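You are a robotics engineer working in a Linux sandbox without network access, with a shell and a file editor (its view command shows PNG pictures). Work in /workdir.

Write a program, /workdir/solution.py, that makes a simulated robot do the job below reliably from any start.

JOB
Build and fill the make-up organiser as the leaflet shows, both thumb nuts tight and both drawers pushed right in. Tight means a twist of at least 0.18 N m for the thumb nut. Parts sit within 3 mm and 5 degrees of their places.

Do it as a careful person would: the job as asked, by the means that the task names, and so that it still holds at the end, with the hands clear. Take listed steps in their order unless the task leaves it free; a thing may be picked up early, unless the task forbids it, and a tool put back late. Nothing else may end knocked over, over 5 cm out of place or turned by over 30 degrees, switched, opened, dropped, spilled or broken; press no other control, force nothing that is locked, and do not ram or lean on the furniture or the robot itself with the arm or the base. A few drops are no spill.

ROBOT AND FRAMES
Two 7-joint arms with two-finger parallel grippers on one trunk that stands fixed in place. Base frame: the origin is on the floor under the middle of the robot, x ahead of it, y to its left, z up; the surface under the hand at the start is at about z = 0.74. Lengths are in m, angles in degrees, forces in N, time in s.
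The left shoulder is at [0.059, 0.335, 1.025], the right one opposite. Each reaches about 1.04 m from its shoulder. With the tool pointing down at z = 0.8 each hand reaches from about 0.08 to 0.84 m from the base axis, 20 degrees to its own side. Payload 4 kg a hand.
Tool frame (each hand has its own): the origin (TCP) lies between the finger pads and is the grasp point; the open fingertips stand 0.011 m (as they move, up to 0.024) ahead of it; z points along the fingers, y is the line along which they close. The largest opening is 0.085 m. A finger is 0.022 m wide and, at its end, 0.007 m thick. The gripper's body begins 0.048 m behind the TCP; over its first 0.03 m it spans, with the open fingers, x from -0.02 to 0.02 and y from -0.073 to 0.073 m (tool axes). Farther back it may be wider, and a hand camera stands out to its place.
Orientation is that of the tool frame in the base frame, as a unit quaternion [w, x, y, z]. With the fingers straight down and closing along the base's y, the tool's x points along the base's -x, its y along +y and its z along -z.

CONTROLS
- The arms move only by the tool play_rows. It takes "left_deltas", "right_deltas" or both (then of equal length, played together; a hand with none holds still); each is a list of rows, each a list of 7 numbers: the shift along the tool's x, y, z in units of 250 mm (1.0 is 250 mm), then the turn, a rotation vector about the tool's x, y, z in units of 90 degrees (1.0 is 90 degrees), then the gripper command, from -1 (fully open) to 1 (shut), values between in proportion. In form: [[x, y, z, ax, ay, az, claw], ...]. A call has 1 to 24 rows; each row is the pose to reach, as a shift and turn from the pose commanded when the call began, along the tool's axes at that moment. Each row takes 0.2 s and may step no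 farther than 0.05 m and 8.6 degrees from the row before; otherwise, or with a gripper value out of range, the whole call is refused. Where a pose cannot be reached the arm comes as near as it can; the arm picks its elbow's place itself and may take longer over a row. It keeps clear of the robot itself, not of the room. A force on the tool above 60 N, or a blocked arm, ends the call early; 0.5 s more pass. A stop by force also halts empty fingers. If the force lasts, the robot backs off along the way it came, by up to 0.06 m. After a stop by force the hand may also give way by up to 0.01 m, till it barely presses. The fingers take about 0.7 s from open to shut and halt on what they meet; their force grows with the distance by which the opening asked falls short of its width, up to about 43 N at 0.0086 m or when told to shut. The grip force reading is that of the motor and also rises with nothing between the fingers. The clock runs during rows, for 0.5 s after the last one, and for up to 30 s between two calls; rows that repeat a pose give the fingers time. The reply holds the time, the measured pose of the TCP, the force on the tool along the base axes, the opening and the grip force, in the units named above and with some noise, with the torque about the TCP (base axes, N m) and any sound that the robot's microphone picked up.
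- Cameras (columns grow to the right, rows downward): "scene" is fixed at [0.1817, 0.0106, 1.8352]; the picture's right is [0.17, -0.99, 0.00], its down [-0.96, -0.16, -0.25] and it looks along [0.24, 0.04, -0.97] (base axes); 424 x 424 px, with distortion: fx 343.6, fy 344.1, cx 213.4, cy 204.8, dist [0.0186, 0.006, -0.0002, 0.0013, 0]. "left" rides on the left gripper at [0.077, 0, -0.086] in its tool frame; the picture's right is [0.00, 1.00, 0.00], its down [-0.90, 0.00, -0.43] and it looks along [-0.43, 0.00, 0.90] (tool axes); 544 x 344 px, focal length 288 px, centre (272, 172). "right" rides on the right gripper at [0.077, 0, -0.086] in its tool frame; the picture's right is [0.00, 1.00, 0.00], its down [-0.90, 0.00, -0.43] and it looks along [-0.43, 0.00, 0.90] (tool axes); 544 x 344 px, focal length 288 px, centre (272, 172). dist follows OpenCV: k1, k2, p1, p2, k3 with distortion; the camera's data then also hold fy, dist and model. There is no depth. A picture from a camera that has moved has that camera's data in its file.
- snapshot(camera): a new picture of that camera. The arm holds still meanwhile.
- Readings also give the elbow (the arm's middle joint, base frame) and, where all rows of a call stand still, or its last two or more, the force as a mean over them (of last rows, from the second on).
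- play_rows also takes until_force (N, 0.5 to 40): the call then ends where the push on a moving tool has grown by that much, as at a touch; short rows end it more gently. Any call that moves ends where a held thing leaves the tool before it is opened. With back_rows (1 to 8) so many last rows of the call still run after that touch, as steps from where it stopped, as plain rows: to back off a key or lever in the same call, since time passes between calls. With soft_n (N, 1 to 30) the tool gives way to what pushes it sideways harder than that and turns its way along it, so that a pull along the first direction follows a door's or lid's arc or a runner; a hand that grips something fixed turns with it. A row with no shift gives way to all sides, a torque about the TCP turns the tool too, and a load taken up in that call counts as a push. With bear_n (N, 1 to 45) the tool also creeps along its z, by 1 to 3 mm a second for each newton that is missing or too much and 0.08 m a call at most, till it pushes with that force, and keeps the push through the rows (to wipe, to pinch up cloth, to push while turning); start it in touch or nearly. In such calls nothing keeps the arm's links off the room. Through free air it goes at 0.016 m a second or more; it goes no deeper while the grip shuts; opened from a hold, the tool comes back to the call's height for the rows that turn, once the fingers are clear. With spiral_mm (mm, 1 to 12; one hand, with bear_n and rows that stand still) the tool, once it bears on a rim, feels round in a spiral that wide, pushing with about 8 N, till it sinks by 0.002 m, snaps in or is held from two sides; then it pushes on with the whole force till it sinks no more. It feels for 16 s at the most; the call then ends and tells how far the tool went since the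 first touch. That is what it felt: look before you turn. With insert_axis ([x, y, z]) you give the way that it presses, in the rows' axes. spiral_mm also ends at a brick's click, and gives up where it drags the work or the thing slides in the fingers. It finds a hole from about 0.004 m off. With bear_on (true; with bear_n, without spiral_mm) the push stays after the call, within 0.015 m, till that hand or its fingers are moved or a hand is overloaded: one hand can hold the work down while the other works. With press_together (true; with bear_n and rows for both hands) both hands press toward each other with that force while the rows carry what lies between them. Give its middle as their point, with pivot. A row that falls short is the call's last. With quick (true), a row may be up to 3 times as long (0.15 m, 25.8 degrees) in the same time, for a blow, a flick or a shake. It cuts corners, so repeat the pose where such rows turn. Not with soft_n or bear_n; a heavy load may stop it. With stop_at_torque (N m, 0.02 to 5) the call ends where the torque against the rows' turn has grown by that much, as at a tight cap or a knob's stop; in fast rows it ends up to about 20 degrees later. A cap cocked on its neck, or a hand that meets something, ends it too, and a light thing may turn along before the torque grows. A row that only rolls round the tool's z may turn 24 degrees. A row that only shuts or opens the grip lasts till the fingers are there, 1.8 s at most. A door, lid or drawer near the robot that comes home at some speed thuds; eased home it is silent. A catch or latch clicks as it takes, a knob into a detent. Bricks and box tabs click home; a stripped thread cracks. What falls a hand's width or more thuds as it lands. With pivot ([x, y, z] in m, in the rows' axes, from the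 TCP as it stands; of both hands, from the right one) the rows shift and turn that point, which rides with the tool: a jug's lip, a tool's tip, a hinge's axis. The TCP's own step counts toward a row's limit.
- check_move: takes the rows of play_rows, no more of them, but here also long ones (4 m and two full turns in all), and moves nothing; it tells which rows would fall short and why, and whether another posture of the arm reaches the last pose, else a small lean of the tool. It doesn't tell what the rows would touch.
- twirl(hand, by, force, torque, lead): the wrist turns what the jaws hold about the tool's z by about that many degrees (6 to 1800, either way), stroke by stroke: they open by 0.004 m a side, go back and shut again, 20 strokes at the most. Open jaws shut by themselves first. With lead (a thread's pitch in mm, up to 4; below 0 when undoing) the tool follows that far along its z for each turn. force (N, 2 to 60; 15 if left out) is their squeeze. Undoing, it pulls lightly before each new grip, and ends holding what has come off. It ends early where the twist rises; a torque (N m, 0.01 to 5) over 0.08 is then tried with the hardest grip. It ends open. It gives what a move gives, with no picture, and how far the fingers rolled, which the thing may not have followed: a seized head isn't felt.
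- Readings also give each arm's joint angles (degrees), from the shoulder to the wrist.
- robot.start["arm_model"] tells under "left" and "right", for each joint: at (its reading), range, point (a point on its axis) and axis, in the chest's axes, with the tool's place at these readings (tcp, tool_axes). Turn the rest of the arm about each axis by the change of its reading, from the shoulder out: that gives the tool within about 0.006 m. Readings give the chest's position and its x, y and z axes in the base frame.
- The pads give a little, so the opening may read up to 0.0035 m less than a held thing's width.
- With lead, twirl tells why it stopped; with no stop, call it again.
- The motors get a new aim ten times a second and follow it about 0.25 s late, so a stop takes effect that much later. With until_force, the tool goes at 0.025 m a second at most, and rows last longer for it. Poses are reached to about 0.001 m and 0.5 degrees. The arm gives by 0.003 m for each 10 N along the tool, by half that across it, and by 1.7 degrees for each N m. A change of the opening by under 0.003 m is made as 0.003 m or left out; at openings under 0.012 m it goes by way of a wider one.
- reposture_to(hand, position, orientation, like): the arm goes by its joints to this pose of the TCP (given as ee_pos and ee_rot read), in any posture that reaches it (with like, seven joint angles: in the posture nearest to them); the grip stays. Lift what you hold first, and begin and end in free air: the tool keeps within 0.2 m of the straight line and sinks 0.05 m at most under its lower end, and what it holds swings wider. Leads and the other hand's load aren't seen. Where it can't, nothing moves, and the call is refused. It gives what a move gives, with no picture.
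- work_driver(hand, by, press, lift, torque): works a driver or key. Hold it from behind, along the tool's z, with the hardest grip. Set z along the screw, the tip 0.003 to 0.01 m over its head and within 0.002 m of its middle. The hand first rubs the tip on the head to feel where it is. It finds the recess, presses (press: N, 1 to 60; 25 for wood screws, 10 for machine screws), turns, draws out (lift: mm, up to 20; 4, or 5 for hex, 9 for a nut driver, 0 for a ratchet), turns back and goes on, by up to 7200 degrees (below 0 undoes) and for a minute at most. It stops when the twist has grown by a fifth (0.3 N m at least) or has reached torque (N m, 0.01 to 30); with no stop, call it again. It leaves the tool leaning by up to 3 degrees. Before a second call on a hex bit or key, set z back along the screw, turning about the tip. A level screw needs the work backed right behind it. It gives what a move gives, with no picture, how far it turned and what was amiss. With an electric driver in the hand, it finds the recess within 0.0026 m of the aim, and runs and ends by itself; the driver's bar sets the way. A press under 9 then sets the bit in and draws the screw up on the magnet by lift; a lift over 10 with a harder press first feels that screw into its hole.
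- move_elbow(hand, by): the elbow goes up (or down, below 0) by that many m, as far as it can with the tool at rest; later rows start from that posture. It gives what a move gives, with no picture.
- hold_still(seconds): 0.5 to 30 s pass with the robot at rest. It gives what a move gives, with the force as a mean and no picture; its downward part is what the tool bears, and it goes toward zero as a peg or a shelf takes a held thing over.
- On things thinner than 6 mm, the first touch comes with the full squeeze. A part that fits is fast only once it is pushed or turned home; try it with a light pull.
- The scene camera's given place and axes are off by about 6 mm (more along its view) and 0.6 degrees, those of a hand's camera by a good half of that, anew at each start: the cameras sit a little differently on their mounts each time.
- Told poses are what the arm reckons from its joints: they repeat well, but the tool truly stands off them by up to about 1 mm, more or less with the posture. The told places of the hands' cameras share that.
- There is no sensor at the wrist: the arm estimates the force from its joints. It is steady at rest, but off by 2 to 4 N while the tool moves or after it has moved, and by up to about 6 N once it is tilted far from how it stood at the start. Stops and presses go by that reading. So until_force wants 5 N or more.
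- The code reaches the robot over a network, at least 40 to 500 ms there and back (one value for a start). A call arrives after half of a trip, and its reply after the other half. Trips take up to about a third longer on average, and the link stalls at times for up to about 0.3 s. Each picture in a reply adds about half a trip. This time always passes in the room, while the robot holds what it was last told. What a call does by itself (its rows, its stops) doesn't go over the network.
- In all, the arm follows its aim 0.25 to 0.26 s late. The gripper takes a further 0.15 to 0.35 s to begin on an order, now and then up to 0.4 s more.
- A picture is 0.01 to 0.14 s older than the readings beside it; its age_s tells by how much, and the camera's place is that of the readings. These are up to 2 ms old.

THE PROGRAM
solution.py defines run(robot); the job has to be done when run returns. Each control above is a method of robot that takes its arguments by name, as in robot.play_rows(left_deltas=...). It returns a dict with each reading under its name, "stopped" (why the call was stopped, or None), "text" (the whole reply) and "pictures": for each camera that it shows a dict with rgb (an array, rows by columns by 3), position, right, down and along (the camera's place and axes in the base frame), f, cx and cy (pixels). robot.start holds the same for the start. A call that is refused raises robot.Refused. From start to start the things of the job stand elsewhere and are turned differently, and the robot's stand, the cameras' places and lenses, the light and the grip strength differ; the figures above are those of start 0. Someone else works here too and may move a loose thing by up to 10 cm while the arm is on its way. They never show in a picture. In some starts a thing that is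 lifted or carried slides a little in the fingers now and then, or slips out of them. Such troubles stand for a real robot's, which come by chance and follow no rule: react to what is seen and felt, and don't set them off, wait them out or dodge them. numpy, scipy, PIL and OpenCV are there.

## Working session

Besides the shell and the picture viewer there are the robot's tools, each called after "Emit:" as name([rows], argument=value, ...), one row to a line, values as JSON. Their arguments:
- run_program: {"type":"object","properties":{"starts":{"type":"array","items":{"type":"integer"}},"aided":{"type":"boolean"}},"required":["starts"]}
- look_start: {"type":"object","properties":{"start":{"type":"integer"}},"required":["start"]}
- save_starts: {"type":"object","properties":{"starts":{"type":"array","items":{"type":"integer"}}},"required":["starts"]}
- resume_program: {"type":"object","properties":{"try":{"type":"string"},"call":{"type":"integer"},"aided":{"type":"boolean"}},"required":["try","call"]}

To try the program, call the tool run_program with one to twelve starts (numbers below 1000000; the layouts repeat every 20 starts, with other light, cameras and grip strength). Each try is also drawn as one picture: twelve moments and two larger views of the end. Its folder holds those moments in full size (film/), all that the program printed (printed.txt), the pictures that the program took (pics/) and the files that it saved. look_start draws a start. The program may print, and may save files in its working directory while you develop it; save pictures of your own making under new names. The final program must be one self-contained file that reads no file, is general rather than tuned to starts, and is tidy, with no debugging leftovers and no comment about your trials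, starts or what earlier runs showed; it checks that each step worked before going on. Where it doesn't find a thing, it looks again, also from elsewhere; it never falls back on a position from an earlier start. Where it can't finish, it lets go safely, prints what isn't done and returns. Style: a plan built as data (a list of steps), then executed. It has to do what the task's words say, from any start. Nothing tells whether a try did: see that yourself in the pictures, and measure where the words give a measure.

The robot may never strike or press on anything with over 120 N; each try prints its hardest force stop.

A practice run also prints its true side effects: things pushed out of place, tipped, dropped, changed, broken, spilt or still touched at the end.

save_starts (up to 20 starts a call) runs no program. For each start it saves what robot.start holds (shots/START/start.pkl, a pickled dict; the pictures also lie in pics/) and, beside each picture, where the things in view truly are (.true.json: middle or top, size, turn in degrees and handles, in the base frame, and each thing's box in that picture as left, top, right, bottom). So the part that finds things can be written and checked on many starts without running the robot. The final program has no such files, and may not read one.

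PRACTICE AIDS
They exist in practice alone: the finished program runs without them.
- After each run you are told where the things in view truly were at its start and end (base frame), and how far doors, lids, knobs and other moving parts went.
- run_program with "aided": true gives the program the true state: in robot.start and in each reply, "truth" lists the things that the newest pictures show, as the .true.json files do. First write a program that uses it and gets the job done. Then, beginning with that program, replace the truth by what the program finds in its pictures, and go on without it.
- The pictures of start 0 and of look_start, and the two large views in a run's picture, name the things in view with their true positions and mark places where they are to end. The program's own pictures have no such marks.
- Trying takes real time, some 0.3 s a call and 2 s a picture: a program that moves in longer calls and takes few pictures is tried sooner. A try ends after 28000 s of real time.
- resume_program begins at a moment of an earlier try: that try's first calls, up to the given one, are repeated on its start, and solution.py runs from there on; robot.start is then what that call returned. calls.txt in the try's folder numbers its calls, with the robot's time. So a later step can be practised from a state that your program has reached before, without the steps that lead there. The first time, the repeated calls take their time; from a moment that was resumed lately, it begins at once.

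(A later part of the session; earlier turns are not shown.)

```bash
cd /workdir && cat src/j_job.py
```

```text
# ---------------------------------------------------------------- getting about and looking

RACKED = {"wall": spread(0.7, 1, 0.2, 0.1, 1, 0.3), "mirror": spread(1, 0.7, 0.2, 1, 0.1, 0.2),
          "divider": spread(1, 0.7, 0.2, 1, 0.1, 0.2)}


def overhead(x, y):
    """The tool pose from which the camera looks straight down on a place of the table."""
    return frame((x, y, TABLE + 0.48), rot("z", -90) @ rot("x", 180)) @ inv(CAMERA_MOUNT)


def within_reach(places):
    return (places[:, 0] > 0.17) & (np.hypot(places[:, 0] - 0.06, np.abs(places[:, 1]) - 0.33) < 0.84)


def around(place, radius, shunned=()):
    """A test for places within reach that are near to one place, and not at any of some others."""
    def allowed(places):
        distances = [np.linalg.norm(places[:, :2] - centre[:2], axis=1) for centre in (place, *shunned)]
        return within_reach(places) & (distances[0] < radius) & np.all(np.greater(distances[1:], 0.025), 0)
    return allowed


def facing_robot(places):
    return (np.abs(places[:, 0] - 0.7) < 0.27) & (np.abs(places[:, 1]) < 0.6) & (np.sin(places[:, 2]) < -0.6)


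class Bench:
    """The robot at its table: what it knows of the things, and how it gets about among them."""

    def __init__(self, robot):
        self.rig = Rig(robot)
        self.arms = self.rig.arms
        self.things = []
        self.doubted, self.strays, self.missing = [], [], []
        self.sureness = {}
        self.planner = Planner(robot.start, self.things)
        self.base = None

    def load(self, hand):
        return next((thing for thing in self.things if thing.holder == hand), None)

    def free_hand(self, place):
        return next(hand for hand in (HANDS if place[1] > 0 else HANDS[::-1]) if not self.load(hand))

    def riders(self, holder):
        return [thing for thing in self.things if thing.holder is holder and thing.kind in FRAME_PARTS]

    def standers(self):
        return [thing for thing in self.things if thing.holder is None and thing.kind in STANDERS]

    def doubt(self, thing):
        if thing not in self.doubted:
            log("   doubt", thing.kind, thing.colour)  #dbg
            self.doubted.append(thing)

    def lose(self, thing):
        """Count a part as lying about, to be looked for and fetched anew."""
        thing.holder, thing.pose = None, thing.placed(self.rig.tools())
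        self.strays.append(thing)
        self.doubt(thing)

    def look(self, *hands):
        """New views; loose things that are missing from them are noted."""
        views = self.rig.look(*hands)
        for thing in self.standers():
            if any(seems_gone(thing, view, self.things) for view in views):
                self.doubt(thing)
        return views

    def try_travel(self, hand, goal, effort=0):
        """Take a hand to a pose if there is a free way, planning anew where the arm falls short."""
        arm, other, model = self.arms[hand], other_hand(hand), self.planner.arms[hand]
        for _ in range(3):
            rows = self.planner.route(hand, arm.aimed(), model.sign * arm.reading("joint angles")[6], goal,
                                      round(max(arm.gap(), 0) / MM), self.load(hand),
                                      (self.arms[other].pose(), self.load(other)), effort=effort)
            if rows is None:
                return False
            arrived = arm.follow(rows)
            if np.linalg.norm(model.bones(model.solve(arm.told()[None]))[0] - arm.reading("elbow")) > 0.1:
                arm.raise_elbow()
            if arrived:
                return True
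        return False

    def travel(self, hand, goal):
        """Take a hand to a pose; the other one steps aside if it is in the way."""
        self.unwind(hand)
        if not self.try_travel(hand, goal, 60):
            self.park(other_hand(hand))
            if not self.try_travel(hand, goal, 500):
                raise Trouble(f"there is no free way for the {hand} hand")

    def parking(self, hand):
        return overhead(0.42, 0.58 * self.planner.arms[hand].sign)

    def park(self, hand):
        arm, parking = self.arms[hand], self.parking(hand)
        there = apart(arm.aimed(), parking)[0] < 0.02 or self.try_travel(hand, parking, 300)
        if not there and (self.load(hand) or arm.pose()[2, 3] < TABLE + 0.27):
            raise Trouble(f"the {hand} hand finds no way aside")
        if not there or arm.wound_up():
            self.swing_to_parking(hand)

    def swing_to_parking(self, hand):
        model, parking = self.planner.arms[hand], self.parking(hand)
        self.arms[hand].swing(parking, model.as_read(model.solve(parking[None])[0]))

    def unwind(self, hand):
        if self.arms[hand].wound_up():
            log("   unwind", hand, self.arms[hand].reading("joint angles"))  #dbg
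            with suppress(Trouble):
                self.park(hand)

    def make_room(self, hand, tools):
        """Park the other hand if it is too near to these poses."""
        other = other_hand(hand)
        if self.planner.arm_clearance(hand, np.array(tools), self.load(hand), (self.arms[other].pose(), None)).min() < 0.06:
            self.park(other)

    def stand_at_best(self, hand, tools, merits):
        """Take a hand to the best of these poses that it can get to. Tells whether there was one."""
        if not len(tools):
            return False
        self.unwind(hand)
        model = self.planner.arms[hand]
        joints, now = model.solve(tools), model.solve(self.arms[hand].aimed()[None])
        costs = np.abs(joints - now).max(1) / 900 + 0.2 * np.exp(-model.room(joints) / 15) - merits
        return any(self.try_travel(hand, tools[index]) for index, in cheapest(costs, 8))

    def watch(self, hand, thing, poses, others=()):
        """Put a hand's camera where it sees much of a thing at these poses, clear of the other arm at `others`."""
        other = other_hand(hand)
        points = thing.shape.points[::max(len(thing.shape.points) // 40, 1)]
        points = np.vstack([apply(pose, points) for pose in poses])
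        normal = poses[0][:3, (thing.shape.high - thing.shape.low).argmin()]
        others = [(tool, self.load(other)) for tool in [self.arms[other].pose(), *others]]
        nearest = 0.15 + 0.7 * thing.shape.radius
        tools = self.planner.viewpoints(hand, points.mean(0), nearest + np.array([0, 0.07, 0.15, 0.25]), (25, 45, 62), others)
        blockers = [(shape, pose, 0) for shape, pose in self.planner.obstacles(thing)]
        blockers += [(gripper_shape(30), tool, 0) for tool, _ in others[:2]]
        shown, merits = {}, []
        for camera in tools @ CAMERA_MOUNT:
            eye, local = camera[:3, 3], apply(inv(camera), points)
            key = tuple(eye.round(3))
            if key not in shown:
                shown[key] = ~hidden(points, eye, blockers)
            across, down = local[:, :2].T / local[:, 2]
            framed = (np.abs(across) < 0.9) & (down > -0.55) & (down < 0.2)
            facing = 0.5 + 0.5 * abs(camera[:3, 2] @ normal) if thing.kind in FRAME_PARTS else 1
            merits.append((shown[key] & framed).mean() * facing * (nearest / local[:, 2].mean()) ** 0.7)
        self.arms[hand].jaws(OPENING)
        return self.stand_at_best(hand, tools, np.array(merits))

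    def look_around(self, hand, place, distances, tilts, count, thing=None):
        """Views of a place, or of the thing there, from several sides, with the camera turned another way each time."""
        other, views = other_hand(hand), []
        self.arms[hand].jaws(OPENING)
        tools = self.planner.viewpoints(hand, place, distances, tilts, [(self.arms[other].pose(), self.load(other))])
        blind = hidden((tools @ CAMERA_MOUNT)[:, :3, 3], place, [(*pair, 0) for pair in self.planner.obstacles(thing)])
        for _ in range(count):
            merits = -0.3 * tools[:, 2, 2] - 0.7 * blind
            for view in views:
                taken = view.tools[hand]
                merits += 0.5 * np.exp(-tools[:, :3, 0] @ taken[:3, 0] / 3) - np.exp(
                    -np.linalg.norm((tools - taken) @ CAMERA_MOUNT[:, 3], axis=1) / 0.15)
            if self.stand_at_best(hand, tools, merits):
                views += self.rig.look(hand)
        return views

    def overview(self):
        """Views of the whole table."""
        views = []
        for hand, outer, inner in (("left", 0.48, 0.12), ("right", -0.40, -0.08)):
            if self.load(hand):
                continue
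            self.arms[hand].jaws(OPENING)
            for x, y in ((0.62, outer), (0.37, outer), (0.37, inner), (0.62, inner)):
                if self.try_travel(hand, overhead(x, y)):
                    views += self.rig.look(hand)
            for target, heading in (((0.62, inner), (1, 0)), ((0.55, outer * 0.85), (0.5, np.sign(outer)))):
                tools = self.planner.viewpoints(hand, np.r_[target, TABLE], (0.5, 0.56), (30, 40))
                if self.stand_at_best(hand, tools, 3 * (tools @ CAMERA_MOUNT)[:, :2, 2] @ unit(np.array(heading))):
                    views += self.rig.look(hand)
            self.park(hand)
        return views

    def survey(self, stock):
        """Look the table over, find all things and calibrate the cameras."""
        unknown = Thing("unknown", shift(z=TABLE))
        self.things.append(unknown)
        for hand, arm in self.arms.items():
            arm.go(shift(z=max(1.13 - arm.aimed()[2, 3], 0)) @ arm.aimed())
            self.swing_to_parking(hand)
        views = self.overview()
        self.things.remove(unknown)
        self.take_stock(stock, views)
        for hand in HANDS:
            end = 0.07 * np.sign(self.base.pose[1, 0]) * self.planner.arms[hand].sign
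            views += self.look_around(hand, apply(self.base.pose, (end, 0, 0)), (0.22,), (15, 30), 3, self.base)
            self.park(hand)
        fit({thing: STANDING for thing in self.things if thing.holder is None and len(thing.shape.points)}, views,
            self.things, (3, 2, 1.5), calibrate=True)
        self.planner.area = cv2.convexHull(np.array([thing.placed()[:2, 3] for thing in self.things], np.float32))
        log("mounts", [md(inv(CAMERA_MOUNT) @ m) for m in self.rig.mounts.values()])  #dbg
        for t in self.things: log("  ", t.kind, t.colour, md(t.placed()))  #dbg

    def take_stock(self, stock, views):
        for kind, colour, riders in stock:
            thing, rest = Thing(kind, np.eye(4), colour), rests_of(kind)[0]
            riders = [Thing(name, at(*place), holder=thing) for name, place in riders]
            rating, share = locate(thing, riders, [rest], views, self.things, facing_robot if kind == "leaflet" else within_reach)
            log("found", kind, colour, np.round((rating, share), 2))  #dbg
            if kind in STANDERS and (rating < 0.2 or share < 0.55):
                self.doubt(thing)
            self.things += [thing] + riders
            if kind == "base":
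                self.base = thing
            if kind == "deck":
                fit({self.base: STANDING, thing: STANDING}, views, self.things, (6, 4, 2.5, 1.5), calibrate=True)
                self.things.append(Thing("deck rest", thing.pose @ inv(rest)))

    def refind(self, thing):
        """Look again for a thing: around where it was, then all over the table. Gives the views, and whether they show it."""
        last, riders = thing.pose, self.riders(thing)
        middle, mistaken = apply(last, thing.shape.middle), []
        with suppress(Trouble):
            self.park(other_hand(self.free_hand(middle)))
        distance = 0.28 + thing.shape.radius
        views = self.look_around(self.free_hand(middle), np.r_[middle[:2], TABLE + 0.01], (distance, distance + 0.08), (10, 30), 3)
        known = [other for other in self.things if other not in self.doubted + riders and other.holder not in HANDS]
        for radius in (0.3, np.inf):
            if radius > 1:
                views += self.overview()
            for _ in range(3):
                if not (views and relocate(thing, riders, last, views, known, around(middle, radius, mistaken))):
                    break
                if thing.kind not in PARTS or self.examine(thing, views, known):
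                    log("   refind", thing.kind, md(thing.pose), "moved", md(inv(last) @ thing.pose))  #dbg
                    return views, True
                mistaken.append(apply(thing.pose, thing.shape.middle))
            thing.pose = last
        return views, False

    def examine(self, thing, views, known):
        """Add close views of a part that was found from afar. Tells whether they show it too."""
        first, middle = thing.pose, apply(thing.pose, thing.shape.middle)
        hand, nearest = self.free_hand(middle), 0.15 + 0.7 * thing.shape.radius
        ignored, self.planner.ignored = self.planner.ignored, []
        with suppress(Trouble):
            self.park(other_hand(hand))
        close = self.look_around(hand, middle, (nearest, nearest + 0.06), (15, 35), 2, thing)
        views += close
        found = relocate(thing, [], first, views, known, around(middle, 0.06))
        if found and thing.kind in REVERSIBLE:
            votes = way_round_votes(thing, views + self.look_at_end(hand, thing) if thing.kind in TUBS else close, self.things)
            thing.pose, self.sureness[thing] = thing.pose @ reversal(thing) if votes < 0 else thing.pose, abs(votes)
        if found and in_sight(thing, close, self.things):
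            found = fit({thing: JOLTED}, close, self.things, (3, 2, 1.5))[thing] > 0.5
        log("   examined", found, md(thing.pose))  #dbg
        if not found:
            thing.pose, self.planner.ignored = first, ignored
        return found

    def look_at_end(self, hand, tub):
        """A view of a tub's mouth or bottom, since its outline is the same either way up."""
        middle, axis, other = apply(tub.placed(), tub.shape.middle), tub.placed()[:3, 2], other_hand(hand)
        tools = self.planner.viewpoints(hand, middle, (0.25, 0.32), (20, 45, 60), [(self.arms[other].pose(), self.load(other))])
        eyes = (tools @ CAMERA_MOUNT)[:, :3, 3]
        facing = unit(eyes - middle) @ axis
        ends = middle + np.outer(np.sign(facing), axis) * tub.shape.middle[2]
        blind = hidden(ends, eyes, [(*pair, 0.005) for pair in self.planner.obstacles(tub)])
        return self.rig.look(hand) if self.stand_at_best(hand, tools, 2 * np.abs(facing) - blind) else []

    def settle_doubts(self):
        """Find the things that are in doubt, and what they have knocked over.

        A part that can't be found is left out till it is needed.
        """
        settled = []
        while self.doubted:
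            thing = self.doubted[0]
            views, found = self.refind(thing)
            if thing is self.base and not found:
                raise Trouble("the base is nowhere to be seen")
            settled.append(self.doubted.pop(0))
            if thing.kind in PARTS and not found:
                log("!! missing", thing.kind)  #dbg
                self.things.remove(thing)
                self.missing.append(thing)
            for rider in self.riders(thing) if thing is not self.base else []:
                if not found or best_fit(rider, [rider.pose], RACKED[rider.kind], views, self.things) < 0.45:
                    self.lose(rider)
            for other in self.standers():
                if other not in settled and has_left(other, views, self.things):
                    self.doubt(other)
        self.planner.ignored = []


# ---------------------------------------------------------------- handling parts

IN_HAND = spread(1, 0.3, 1, 0.2, 1, 0.2)
SLIPPED = spread(4, 0.3, 4, 0.4, 8, 0.4)


class Hold(NamedTuple):
    """How a hand holds its part: the grip, and the part's pose between the pads."""
    grip: Grip
    pose: np.ndarray


def held_as(pose, grip):
    """The hold nearest to a pose in the hand; the pads leave a part free only in their own plane."""
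    return Hold(grip, from_vector(to_vector(pose @ grip.pose) * (1, 0, 1, 0, 1, 0)) @ inv(grip.pose))


class Handling(Bench):
    """Picking parts up, keeping track of them in the hand, passing them on and putting them down."""

    def __init__(self, robot):
        super().__init__(robot)
        self.holds, self.origins = {}, {}

    def turn_over(self, thing):
        """Note that a part is the other way round than was thought."""
        thing.pose = thing.pose @ reversal(thing)
        if thing.holder in HANDS:
            grip = self.holds[thing.holder].grip
            self.holds[thing.holder] = held_as(thing.pose, grip._replace(pose=reversal(thing) @ grip.pose))

    def check_way_round(self, thing, views):
        """Add what views tell to how sure it is which way round a part is that had to be looked for."""
        if thing in self.sureness:
            earlier = min(self.sureness[thing], 0 if thing.kind == "nut" else 8)
            self.sureness[thing] = earlier + way_round_votes(thing, views, self.things)
            if self.sureness[thing] < -1:
                self.sureness[thing] *= -1
                self.turn_over(thing)
                raise Trouble(f"the {thing.kind} is the other way round")

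    def refit(self, thing, views, freedom):
        """Fit a part that is about to be gripped to new views."""
        rack = thing.holder
        before = thing.placed()  #dbg
        if not in_sight(thing, views, self.things):
            log("   refit: not in sight", thing.kind)  #dbg
            return
        self.check_way_round(thing, views)
        saved = {member: member.pose for member in (thing, rack or thing)}
        if rack:
            freedom = RACKED[thing.kind]
            share = fit({thing: freedom, rack: SLID}, views, self.things, (4, 3, 2, 1.5), riders=self.riders(rack))[thing]
        if not rack or share < 0.5:
            share = best_fit(thing, nearby(thing.pose), freedom, views, self.things)
        log("   refit", thing.kind, round(share, 2), md(inv(before) @ thing.placed()))  #dbg
        if share < 0.5:
            for member, pose in saved.items():
                member.pose = pose
            self.doubt(rack or thing)
            raise Trouble(f"the {thing.kind} isn't where it was")

    def pinching(self, hand, grip):
        """Whether the shut fingers have something of this grip's width between them."""
        return max(grip.width - 4, 1.2) < self.arms[hand].gap() / MM < grip.width + 3

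    def has_lost(self, hand):
        return self.load(hand) is not None and not self.pinching(hand, self.holds[hand].grip)

    def grasp(self, hand, thing, grip, freedom=SLID):
        """Close a hand on a part; if that fails, the hand draws back and the grip counts as a failed one."""
        arm = self.arms[hand]
        self.planner.failed_grips.append((thing, grip))
        arm.jaws(grip.opening * MM)
        self.travel(hand, thing.placed() @ grip.pose @ shift(z=-BACK))
        self.refit(thing, self.look(hand), freedom)
        if any(np.linalg.norm((other.placed() - thing.placed())[:2, 3]) < 0.25 for other in self.doubted if other is not thing):
            raise Trouble(f"something near the {thing.kind} was moved")
        start = thing.placed() @ grip.pose @ shift(z=0.006 - BACK)
        arm.go(start)
        try:
            if arm.feel(thing.placed() @ grip.pose, 8, 0.005):
                raise Trouble(f"the fingers met something on their way to the {thing.kind}")
            self.refit(thing, self.look(hand), freedom)
            arm.jaws((grip.width - 7) * MM)
            log("   grasp", hand, thing.kind, "err", md(inv(arm.pose()) @ thing.placed() @ grip.pose), "gap", arm.gap(), grip.width, md(grip.pose))  #dbg
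            if not self.pinching(hand, grip):
                raise Trouble(f"the fingers didn't close on the {thing.kind}")
            arm.jaws(0)
        except Trouble:
            arm.jaws(grip.opening * MM)
            arm.go(start)
            self.doubt(thing.holder or thing)
            raise
        self.planner.failed_grips.pop()
        self.holds[hand] = held_as(inv(arm.pose()) @ thing.placed(), grip)
        thing.holder, thing.pose = hand, self.holds[hand].pose
        if thing in self.doubted:
            self.doubted.remove(thing)

    def pick(self, hand, thing, grip):
        self.make_room(hand, [thing.placed() @ grip.pose @ shift(z=-back) for back in (0, BACK)])
        self.grasp(hand, thing, grip)
        if thing.kind in STANDERS or thing not in self.origins:
            self.origins[thing] = thing.placed(self.rig.tools())
        self.arms[hand].go(moved(self.arms[hand].aimed(), LIFT[-1]))
        self.measure(hand, self.look(hand))

    def measure(self, hand, views, over_base=False):
        """Fit what a hand holds to new views; where its edges have gone, it has slid and is searched for."""
        thing, hold = self.load(hand), self.holds[hand]
        if self.has_lost(hand):
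            raise Trouble(f"the {thing.kind} has left the fingers")
        if not in_sight(thing, views, self.things):
            log("   not in sight", thing.kind)  #dbg
            return
        self.check_way_round(thing, views)
        before = thing.pose
        freedom = {thing: IN_HAND, self.base: SLID} if over_base else {thing: IN_HAND}
        riders = self.riders(self.base) if over_base else ()

        def settle(candidate):
            share = fit(freedom, views, self.things, (4, 3, 2, 1.5), priors={thing: candidate.pose}, riders=riders)[thing]
            risen = max(-(thing.pose @ hold.grip.pose)[2, 3] / MM - 1.5, 0)
            return share - 0.03 * min(risen, 5), candidate, thing.pose, self.base.pose

        best, pad = settle(hold), shift(z=0.012)
        jumped = thing.kind in FRAME_PARTS and np.linalg.norm((to_vector(thing.pose @ inv(hold.pose)) / IN_HAND)[::2]) > 2.2
        for enough, margin, shifts, turns in ((1, -0.01, (-3, 0, 3), range(-6, 7, 1)),
                                              (0.82, 0.08, (-4, 0, 4), range(-12, 13, 3)),
                                              (0.6, 0.08, (-10, -4, 2, 8), range(-60, 61, 8)))[not jumped:]:
            if best[0] > enough:
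                break
            starts = [pad @ at(x, 0, z + 3) @ turn("y", angle) @ inv(pad) @ hold.pose
                      for x, z, angle in product(shifts, shifts, turns)]
            starts.sort(key=lambda start: -edge_share(thing, start, views, self.things, 4))
            best_fit(thing, [best[2] if margin < 0 else inv(hold.grip.pose)] + starts[:8], SLIPPED, views, self.things, (5, 3.5, 2.5, 1.5))
            slid = held_as(thing.pose, hold.grip)
            thing.pose = slid.pose
            found = settle(slid)
            log("   slide?" if found[0] > best[0] + margin else "   no slide", round(best[0], 2), round(found[0], 2), md(thing.pose @ inv(best[2])))  #dbg
            if found[0] > best[0] + margin:
                best = found
        share, self.holds[hand], thing.pose, self.base.pose = best
        log("   measure", thing.kind, len(views), round(share, 2), "held", md(thing.pose @ hold.grip.pose), self.arms[hand].gap())  #dbg
        if share < 0.4:
            raise Trouble(f"the {thing.kind} isn't in the hand as it was")
        if apart(before, thing.pose)[1] > 12:
            raise Trouble(f"the {thing.kind} has turned in the fingers")

    def release(self, hand, holder=None):
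        arm, thing = self.arms[hand], self.load(hand)
        pose = arm.pose() @ thing.pose
        arm.jaws(max(self.holds[hand].grip.opening * MM, arm.gap() + 0.005))
        thing.holder, thing.pose = holder, inv(holder.pose) @ pose if holder else pose
        arm.go(arm.aimed() @ shift(z=-BACK))

    def hand_over(self, hand, meeting):
        thing, giver, taker = self.load(hand), self.arms[hand], other_hand(hand)
        self.park(taker)
        self.travel(hand, meeting.pose @ inv(thing.pose))
        self.measure(hand, self.look(hand))
        held = thing.pose
        thing.holder, thing.pose = None, giver.pose() @ held
        try:
            self.grasp(taker, thing, meeting.grip, spread(2, 2, 2, 0.7, 0.7, 0.7))
        except Trouble:
            turned = (inv(giver.pose() @ held) @ thing.pose)[0, 0] < 0
            thing.holder, thing.pose = hand, held
            if turned:
                self.turn_over(thing)
            self.doubted[:] = [other for other in self.doubted if other is not thing]
            raise
        giver.jaws(self.holds[hand].grip.opening * MM)
        giver.go(giver.aimed() @ shift(z=-BACK))
        self.park(hand)
        self.measure(taker, self.look(taker))

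    def set_down(self, hand, berth):
        arm, thing = self.arms[hand], self.load(hand)
        self.make_room(hand, [berth.pose @ inv(thing.pose)])
        self.travel(hand, moved(berth.pose, LIFT[-1]) @ inv(thing.pose))
        for reach in (2, 4, 6):
            self.measure(hand, self.look(hand))
            arm.go(moved(berth.pose, 0.024 * UP) @ inv(thing.pose))
            arm.feel(moved(berth.pose, -0.003 * UP) @ inv(thing.pose))
            if (arm.pose() @ thing.pose - berth.pose)[2, 3] > 0.003:
                arm.spiral(6, reach)
            if (arm.pose() @ thing.pose - berth.pose)[2, 3] < 0.006 or thing.kind in STANDERS:
                break
        self.release(hand)
        thing.pose = berth.pose

    def drag(self, thing, hand, touch, pull):
        """Draw a part out of a place where it can't be gripped, with the shut fingers pressed on it."""
        arm = self.arms[hand]
        arm.jaws(0)
        self.make_room(hand, [touch])
        self.travel(hand, moved(touch, BACK * UP))
        log("   drag", thing.kind, hand, md(touch), np.round(pull * 1000))  #dbg
        arm.feel(moved(touch, -0.003 * UP))
        arm.play([arm.aimed()] * 8 + list(between(arm.aimed(), moved(arm.aimed(), pull), 0.002)), free=False, bear_n=10)
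        arm.aim_anew()
        log("   dragged", md(arm.pose()), arm.reading("ft_force"))  #dbg
        self.lose(thing)
        arm.go(moved(arm.aimed(), BACK * UP))

    def leave_below(self, hand):
        """Lower what a hand holds till it touches something, and let go of it there."""
        thing = self.load(hand)
        self.arms[hand].feel(moved(self.arms[hand].aimed(), -0.4 * UP), pace=0.005)
        self.release(hand)
        self.lose(thing)

    def recover(self):
        """After a mishap, note what has left the hands, and put down what hangs in them in an unknown way."""
        for hand, arm in self.arms.items():
            if self.load(hand):
                self.rig.call("hold_still", seconds=1)
            if not self.has_lost(hand):
                continue
            self.planner.ignored = [self.load(hand)]
            with suppress(Trouble):
                if arm.gap() > 0.0012:
                    self.leave_below(hand)
                else:
                    self.lose(self.load(hand))
                    arm.go(arm.aimed() @ shift(z=-0.03))
```

```bash
cd /workdir && cat src/b_arm.py src/e_rig.py src/z_main.py
```

```text
# ---------------------------------------------------------------- the arms

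CAMERA_MOUNT = frame((0.077, 0.0, -0.086), rot("y", -25.5) @ rot("z", 90))
OPENING = 0.085


def euler(axes, *angles):
    return Rotation.from_euler(axes, np.stack(angles, -1), degrees=True).as_matrix()


class Kinematics:
    """An arm as shoulder, elbow and wrist, with the elbow up: enough to tell what it reaches, and how.

    Its joints are pan, lift, elbow, roll, bend and spin, in degrees. Poses and joints come in stacks.
    """

    LOW = np.array([-110, -40, 9, -110, 12, -163])
    HIGH = np.array([110, 110, 138, 110, 112, 163])

    def __init__(self, start, hand):
        model = start["arm_model"][hand]
        points = np.array(model["point"])
        self.sign = 1 if hand == "left" else -1
        self.shoulder = np.array(start["chest position"]) + [points[0, 0], points[0, 1], points[1, 2]]
        self.upper = np.linalg.norm(points[3] - points[1])
        self.fore = np.linalg.norm(points[5] - points[3])
        self.hand = np.linalg.norm(np.array(model["tcp"]) - points[5])

    def solve(self, poses):
        x, y, z = (poses[:, :3, 3] - self.hand * poses[:, :3, 2] - self.shoulder).T
        cosine = (x * x + y * y + z * z - self.upper ** 2 - self.fore ** 2) / (2 * self.upper * self.fore)
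        elbow = np.arccos(np.clip(cosine, -1, 1))
        lift = np.arctan2(np.hypot(x, y), z) - np.arctan2(np.sin(elbow), self.upper / self.fore + np.cos(elbow))
        pan, lift, elbow = np.degrees([np.arctan2(y, x), lift, elbow])
        wrist = euler("ZY", pan, lift + elbow).transpose(0, 2, 1) @ poses[:, :3, :3] * (-1, -1, 1)
        roll, bend, spin = np.degrees([np.arctan2(wrist[:, 1, 2], wrist[:, 0, 2]), np.arccos(np.clip(wrist[:, 2, 2], -1, 1)),
                                       np.arctan2(wrist[:, 2, 1], -wrist[:, 2, 0])])
        return np.stack([pan, lift, elbow, roll, bend, spin], 1)

    def room(self, joints):
        """How many degrees are left to the nearest joint's stop; those of a stretching elbow count half."""
        return np.minimum((joints - self.LOW) * (1, 1, 0.5, 1, 1, 1), self.HIGH - joints).min(1)

    def bones(self, joints):
        """The places of the elbow and the wrist."""
        pan, lift, elbow = joints.T[:3]
        middle = self.shoulder + self.upper * euler("ZY", pan, lift)[:, :, 2]
        return middle, middle + self.fore * euler("ZY", pan, lift + elbow)[:, :, 2]

    def forward(self, joints):
        pan, lift, elbow, roll, bend, spin = joints.T
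        poses = np.tile(np.eye(4), (len(joints), 1, 1))
        poses[:, :3, :3] = euler("ZY", pan, lift + elbow) @ euler("ZYZ", roll, bend, spin + 180)
        poses[:, :3, 3] = self.bones(joints)[1] + self.hand * poses[:, :3, 2]
        return poses

    def as_read(self, joints):
        """One set of joints as the arm's seven readings."""
        pan, lift, elbow, roll, bend, spin = joints
        return [float(angle) for angle in (-self.sign * pan, lift, 0, elbow, self.sign * roll, bend, self.sign * spin)]


# ---------------------------------------------------------------- moving the robot

SHORT = "it fell short"
LANDING = spread(0.35, 0.35, 0.35, 0.2, 0.2, 0.2)
AIM_DRIFT = spread(0.1, 0.1, 0.1, 0.03, 0.03, 0.03)


class Trouble(Exception):
    """A step didn't go as it should."""


class Rig:
    """The robot's newest readings, its arms and the calibration of the hand cameras."""

    def __init__(self, robot):
        self.robot = robot
        self.readings = robot.start
        self.mounts = {hand: CAMERA_MOUNT.copy() for hand in HANDS}
        self.arms = {hand: Arm(self, hand) for hand in HANDS}

    def call(self, control, **arguments):
        try:
            self.readings = getattr(self.robot, control)(**arguments)
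        except self.robot.Refused as refusal:
            raise Trouble(f"{control} was refused: {refusal}")
        called(self, control, arguments)  #dbg
        return self.readings

    def tools(self):
        return {hand: arm.pose() for hand, arm in self.arms.items()}

    def gaps(self):
        return {hand: arm.gap() for hand, arm in self.arms.items()}

    def look(self, *hands):
        """Pictures of these hands' cameras, once the arms are at rest."""
        self.call("hold_still", seconds=0.5)
        pictures = {hand: self.robot.snapshot(camera=hand)["pictures"][hand] for hand in hands}
        tools = self.tools()
        for hand, picture in pictures.items():
            axes = Rotation.from_matrix(np.array([picture["right"], picture["down"], picture["along"]]).T)
            tools[hand] = frame(picture["position"], axes.as_matrix()) @ inv(CAMERA_MOUNT)
            self.arms[hand].note_pictured(tools[hand])
        views = [View(pictures[hand], hand, tools, self.gaps(), self.mounts) for hand in hands]
        pictured(views)  #dbg
        return views


class Arm:
    """One arm. Poses are those of the TCP, in the frame in which its camera's places are told.

    Rows count from the pose last commanded, which the robot doesn't tell. `aim` is an estimate of it,
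    and `doubt` its covariance; each landing in free air improves it.
    """

    def __init__(self, rig, hand):
        self.rig, self.hand = rig, hand
        self.offset = np.zeros(3)
        self.claw = -1.0
        self.aim_anew()

    def reading(self, name):
        return self.rig.readings[f"{self.hand}_{name}"]

    def told(self):
        w, x, y, z = self.reading("ee_rot")
        return frame(self.reading("ee_pos"), Rotation.from_quat([x, y, z, w]).as_matrix())

    def pose(self):
        return shift(*self.offset) @ self.told()

    def aimed(self):
        return shift(*self.offset) @ self.aim

    def gap(self):
        return self.reading("finger_gap")

    def wound_up(self):
        """Whether the upper arm has rolled so far that the shoulder may run into its stop."""
        return abs(self.reading("joint angles")[2]) > 95

    def note_pictured(self, tool):
        self.offset = tool[:3, 3] - self.told()[:3, 3]

    def aim_anew(self):
        self.aim, self.doubt = self.told(), np.diag(spread(2, 2, 2, 0.5, 0.5, 0.5) ** 2)

    def aim_at(self, pose):
        back = inv(pose) @ self.aim
        carry = np.kron(np.eye(2), back[:3, :3])
        carry[:3, 3:] = np.cross(back[:3, 3], back[:3, :3].T).T
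        self.aim, self.doubt = pose, carry @ self.doubt @ carry.T + np.diag(AIM_DRIFT ** 2)

    def note_landed(self):
        gain = self.doubt @ inv(self.doubt + np.diag(LANDING ** 2))
        self.aim = self.aim @ from_vector(gain @ to_vector(inv(self.aim) @ self.told()))
        self.doubt = self.doubt - gain @ self.doubt

    def play(self, poses, free=True, **options):
        """Play poses as rows; `free` says that the last one is in free air. Gives why it was stopped, if it was."""
        while len(poses):
            rows, poses = shift(*-self.offset) @ np.array(poses[:20]), poses[20:]
            steps = [to_vector(inv(self.aim) @ pose) for pose in rows]
            deltas = [[float(value) for value in (*step[:3] / 0.25, *step[3:] / (np.pi / 2), self.claw)] for step in steps]
            stopped = self.rig.call("play_rows", **{self.hand + "_deltas": deltas}, **options)["stopped"]
            self.aim_at(rows[-1])
            distance, angle = apart(self.aim, self.told())
            if stopped or free and (distance > 0.004 or angle > 2):
                if not stopped: log("   short", self.hand, md(inv(self.aim) @ self.told()), self.reading("joint angles"))  #dbg
                self.aim_anew()
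                return stopped or SHORT
        if free:
            self.note_landed()
        return None

    def follow(self, poses, **options):
        """Play poses through free air. Tells whether the arm got to the last one."""
        stopped = self.play(poses, **options)
        if stopped not in (None, SHORT):
            raise Trouble(f"the {self.hand} arm was stopped: {stopped}")
        return stopped is None

    def go(self, target):
        """Go slowly and straight to a pose close by, with nothing to be met on the way."""
        if not any(self.follow(between(self.aimed(), target, 0.01), until_force=20) for _ in range(3)):
            raise Trouble(f"the {self.hand} arm didn't get where it should")

    def feel(self, target, force=5, pace=0.003):
        """Go straight to a pose, or till the push has grown by `force`. Tells whether something was met."""
        return self.play(between(self.aimed(), target, pace), free=False, until_force=force) is not None

    def spiral(self, force, width):
        """Push down with this force and feel round for an opening; the tool stays where that takes it."""
        down = [float(value) for value in -self.aim[2, :3]]
        self.play([self.aimed()] * 3, free=False, bear_n=force, insert_axis=down, spiral_mm=width)
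        self.aim_anew()

    def twirl(self, degrees, **options):
        """Turn what the jaws hold, stroke by stroke. Gives why it stopped, if it did."""
        stopped = self.rig.call("twirl", hand=self.hand, by=degrees, **options)["stopped"]
        self.claw = 1 - 2 * self.gap() / OPENING
        self.aim_anew()
        return stopped

    def raise_elbow(self):
        self.rig.call("move_elbow", hand=self.hand, by=0.3)
        self.aim_anew()

    def swing(self, target, joints):
        """Go to a pose by the joints, ending in the posture nearest to `joints`."""
        told = shift(*-self.offset) @ target
        x, y, z, w = Rotation.from_matrix(told[:3, :3]).as_quat()
        stopped = self.rig.call("reposture_to", hand=self.hand, position=told[:3, 3].tolist(),
                                orientation=[float(w), float(x), float(y), float(z)], like=joints)["stopped"]
        self.aim_anew()
        if stopped:
            raise Trouble(f"the {self.hand} arm didn't get where it should: {stopped}")

    def jaws(self, gap):
        claw = float(np.clip(1 - 2 * gap / OPENING, -1, 1))
        if claw != self.claw:
            self.claw = claw
            self.play([self.aimed()], free=False)


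# ---------------------------------------------------------------- the plan

# What stands on the table: kind, colour, and what it carries where (mm).
STOCK = [
    *((kind, None, []) for kind in ("base", "deck", "leaflet")),
    ("panel rack", None, [(kind, (0, y, 8)) for kind, y in zip(("mirror", "divider"), RACKED_PANELS)]),
    ("wall rack", None, [("wall", (x, 2.5, 15)) for x in RACKED_WALLS]),
    *((kind, None, []) for kind in ("cup", "cup", "drawer", "drawer")),
    ("lipstick", "red", []), ("lipstick", "orange", []), ("nut", None, []), ("nut", None, []), ("lipstick", "black", []),
]


def rising(*heights):
    return tuple((0, 0, height) for height in heights)


PLAN = [
    *(Step(f"wall {number}", "wall", (x, 0, 0), rising(-1, 13), "insert") for number, x in enumerate(WALL_X, 1)),
    Step("mirror panel", "mirror", (0, MIRROR_Y, 0), rising(-1, 43, 80), "insert"),
    Step("divider", "divider", (0, DIVIDER_Y, 0), rising(-1, 43, 80), "insert"),
    Step("deck", "deck", (0, DECK_Y, DECK_Z), ((0, 0, -1), (0, 0, 21), (0, -4, 28), (0, -4, 42)), "lay"),
    *(Step(f"thumb nut {number}", "nut", (x, DECK_Y, DECK_Z + SHEET), rising(0, 16, 30), "thread", "tighten")
      for number, x in enumerate((-STUD_X, STUD_X), 1)),
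    *(Step(f"drawer {number}", "drawer", (x, -23.5, 0), ((0, -41.5, 0.6), (0, -69, 0.6), (0, -69, 25)), "slide", "push")
      for number, x in enumerate((-86, 86), 1)),
    *(Step(f"cup {number}", "cup", (x, 30, 0), rising(-1, 81), "insert") for number, x in enumerate((-86, 86), 1)),
    *(Step(f"{colour} lipstick", "lipstick", (x, DECK_Y, -WELL_DEPTH), rising(-1, 58), "insert", colour=colour)
      for colour, x in zip(("red", "orange", "black"), WELL_X)),
]


def run(robot):
    job = Job(robot)
    try:
        job.survey(STOCK)
        job.carry_out(PLAN)
    except Exception as trouble:
        print(f"Stopped: {trouble}. Not done:", ", ".join(step.name for step in job.left_of(PLAN)))
    job.stand_down()
```

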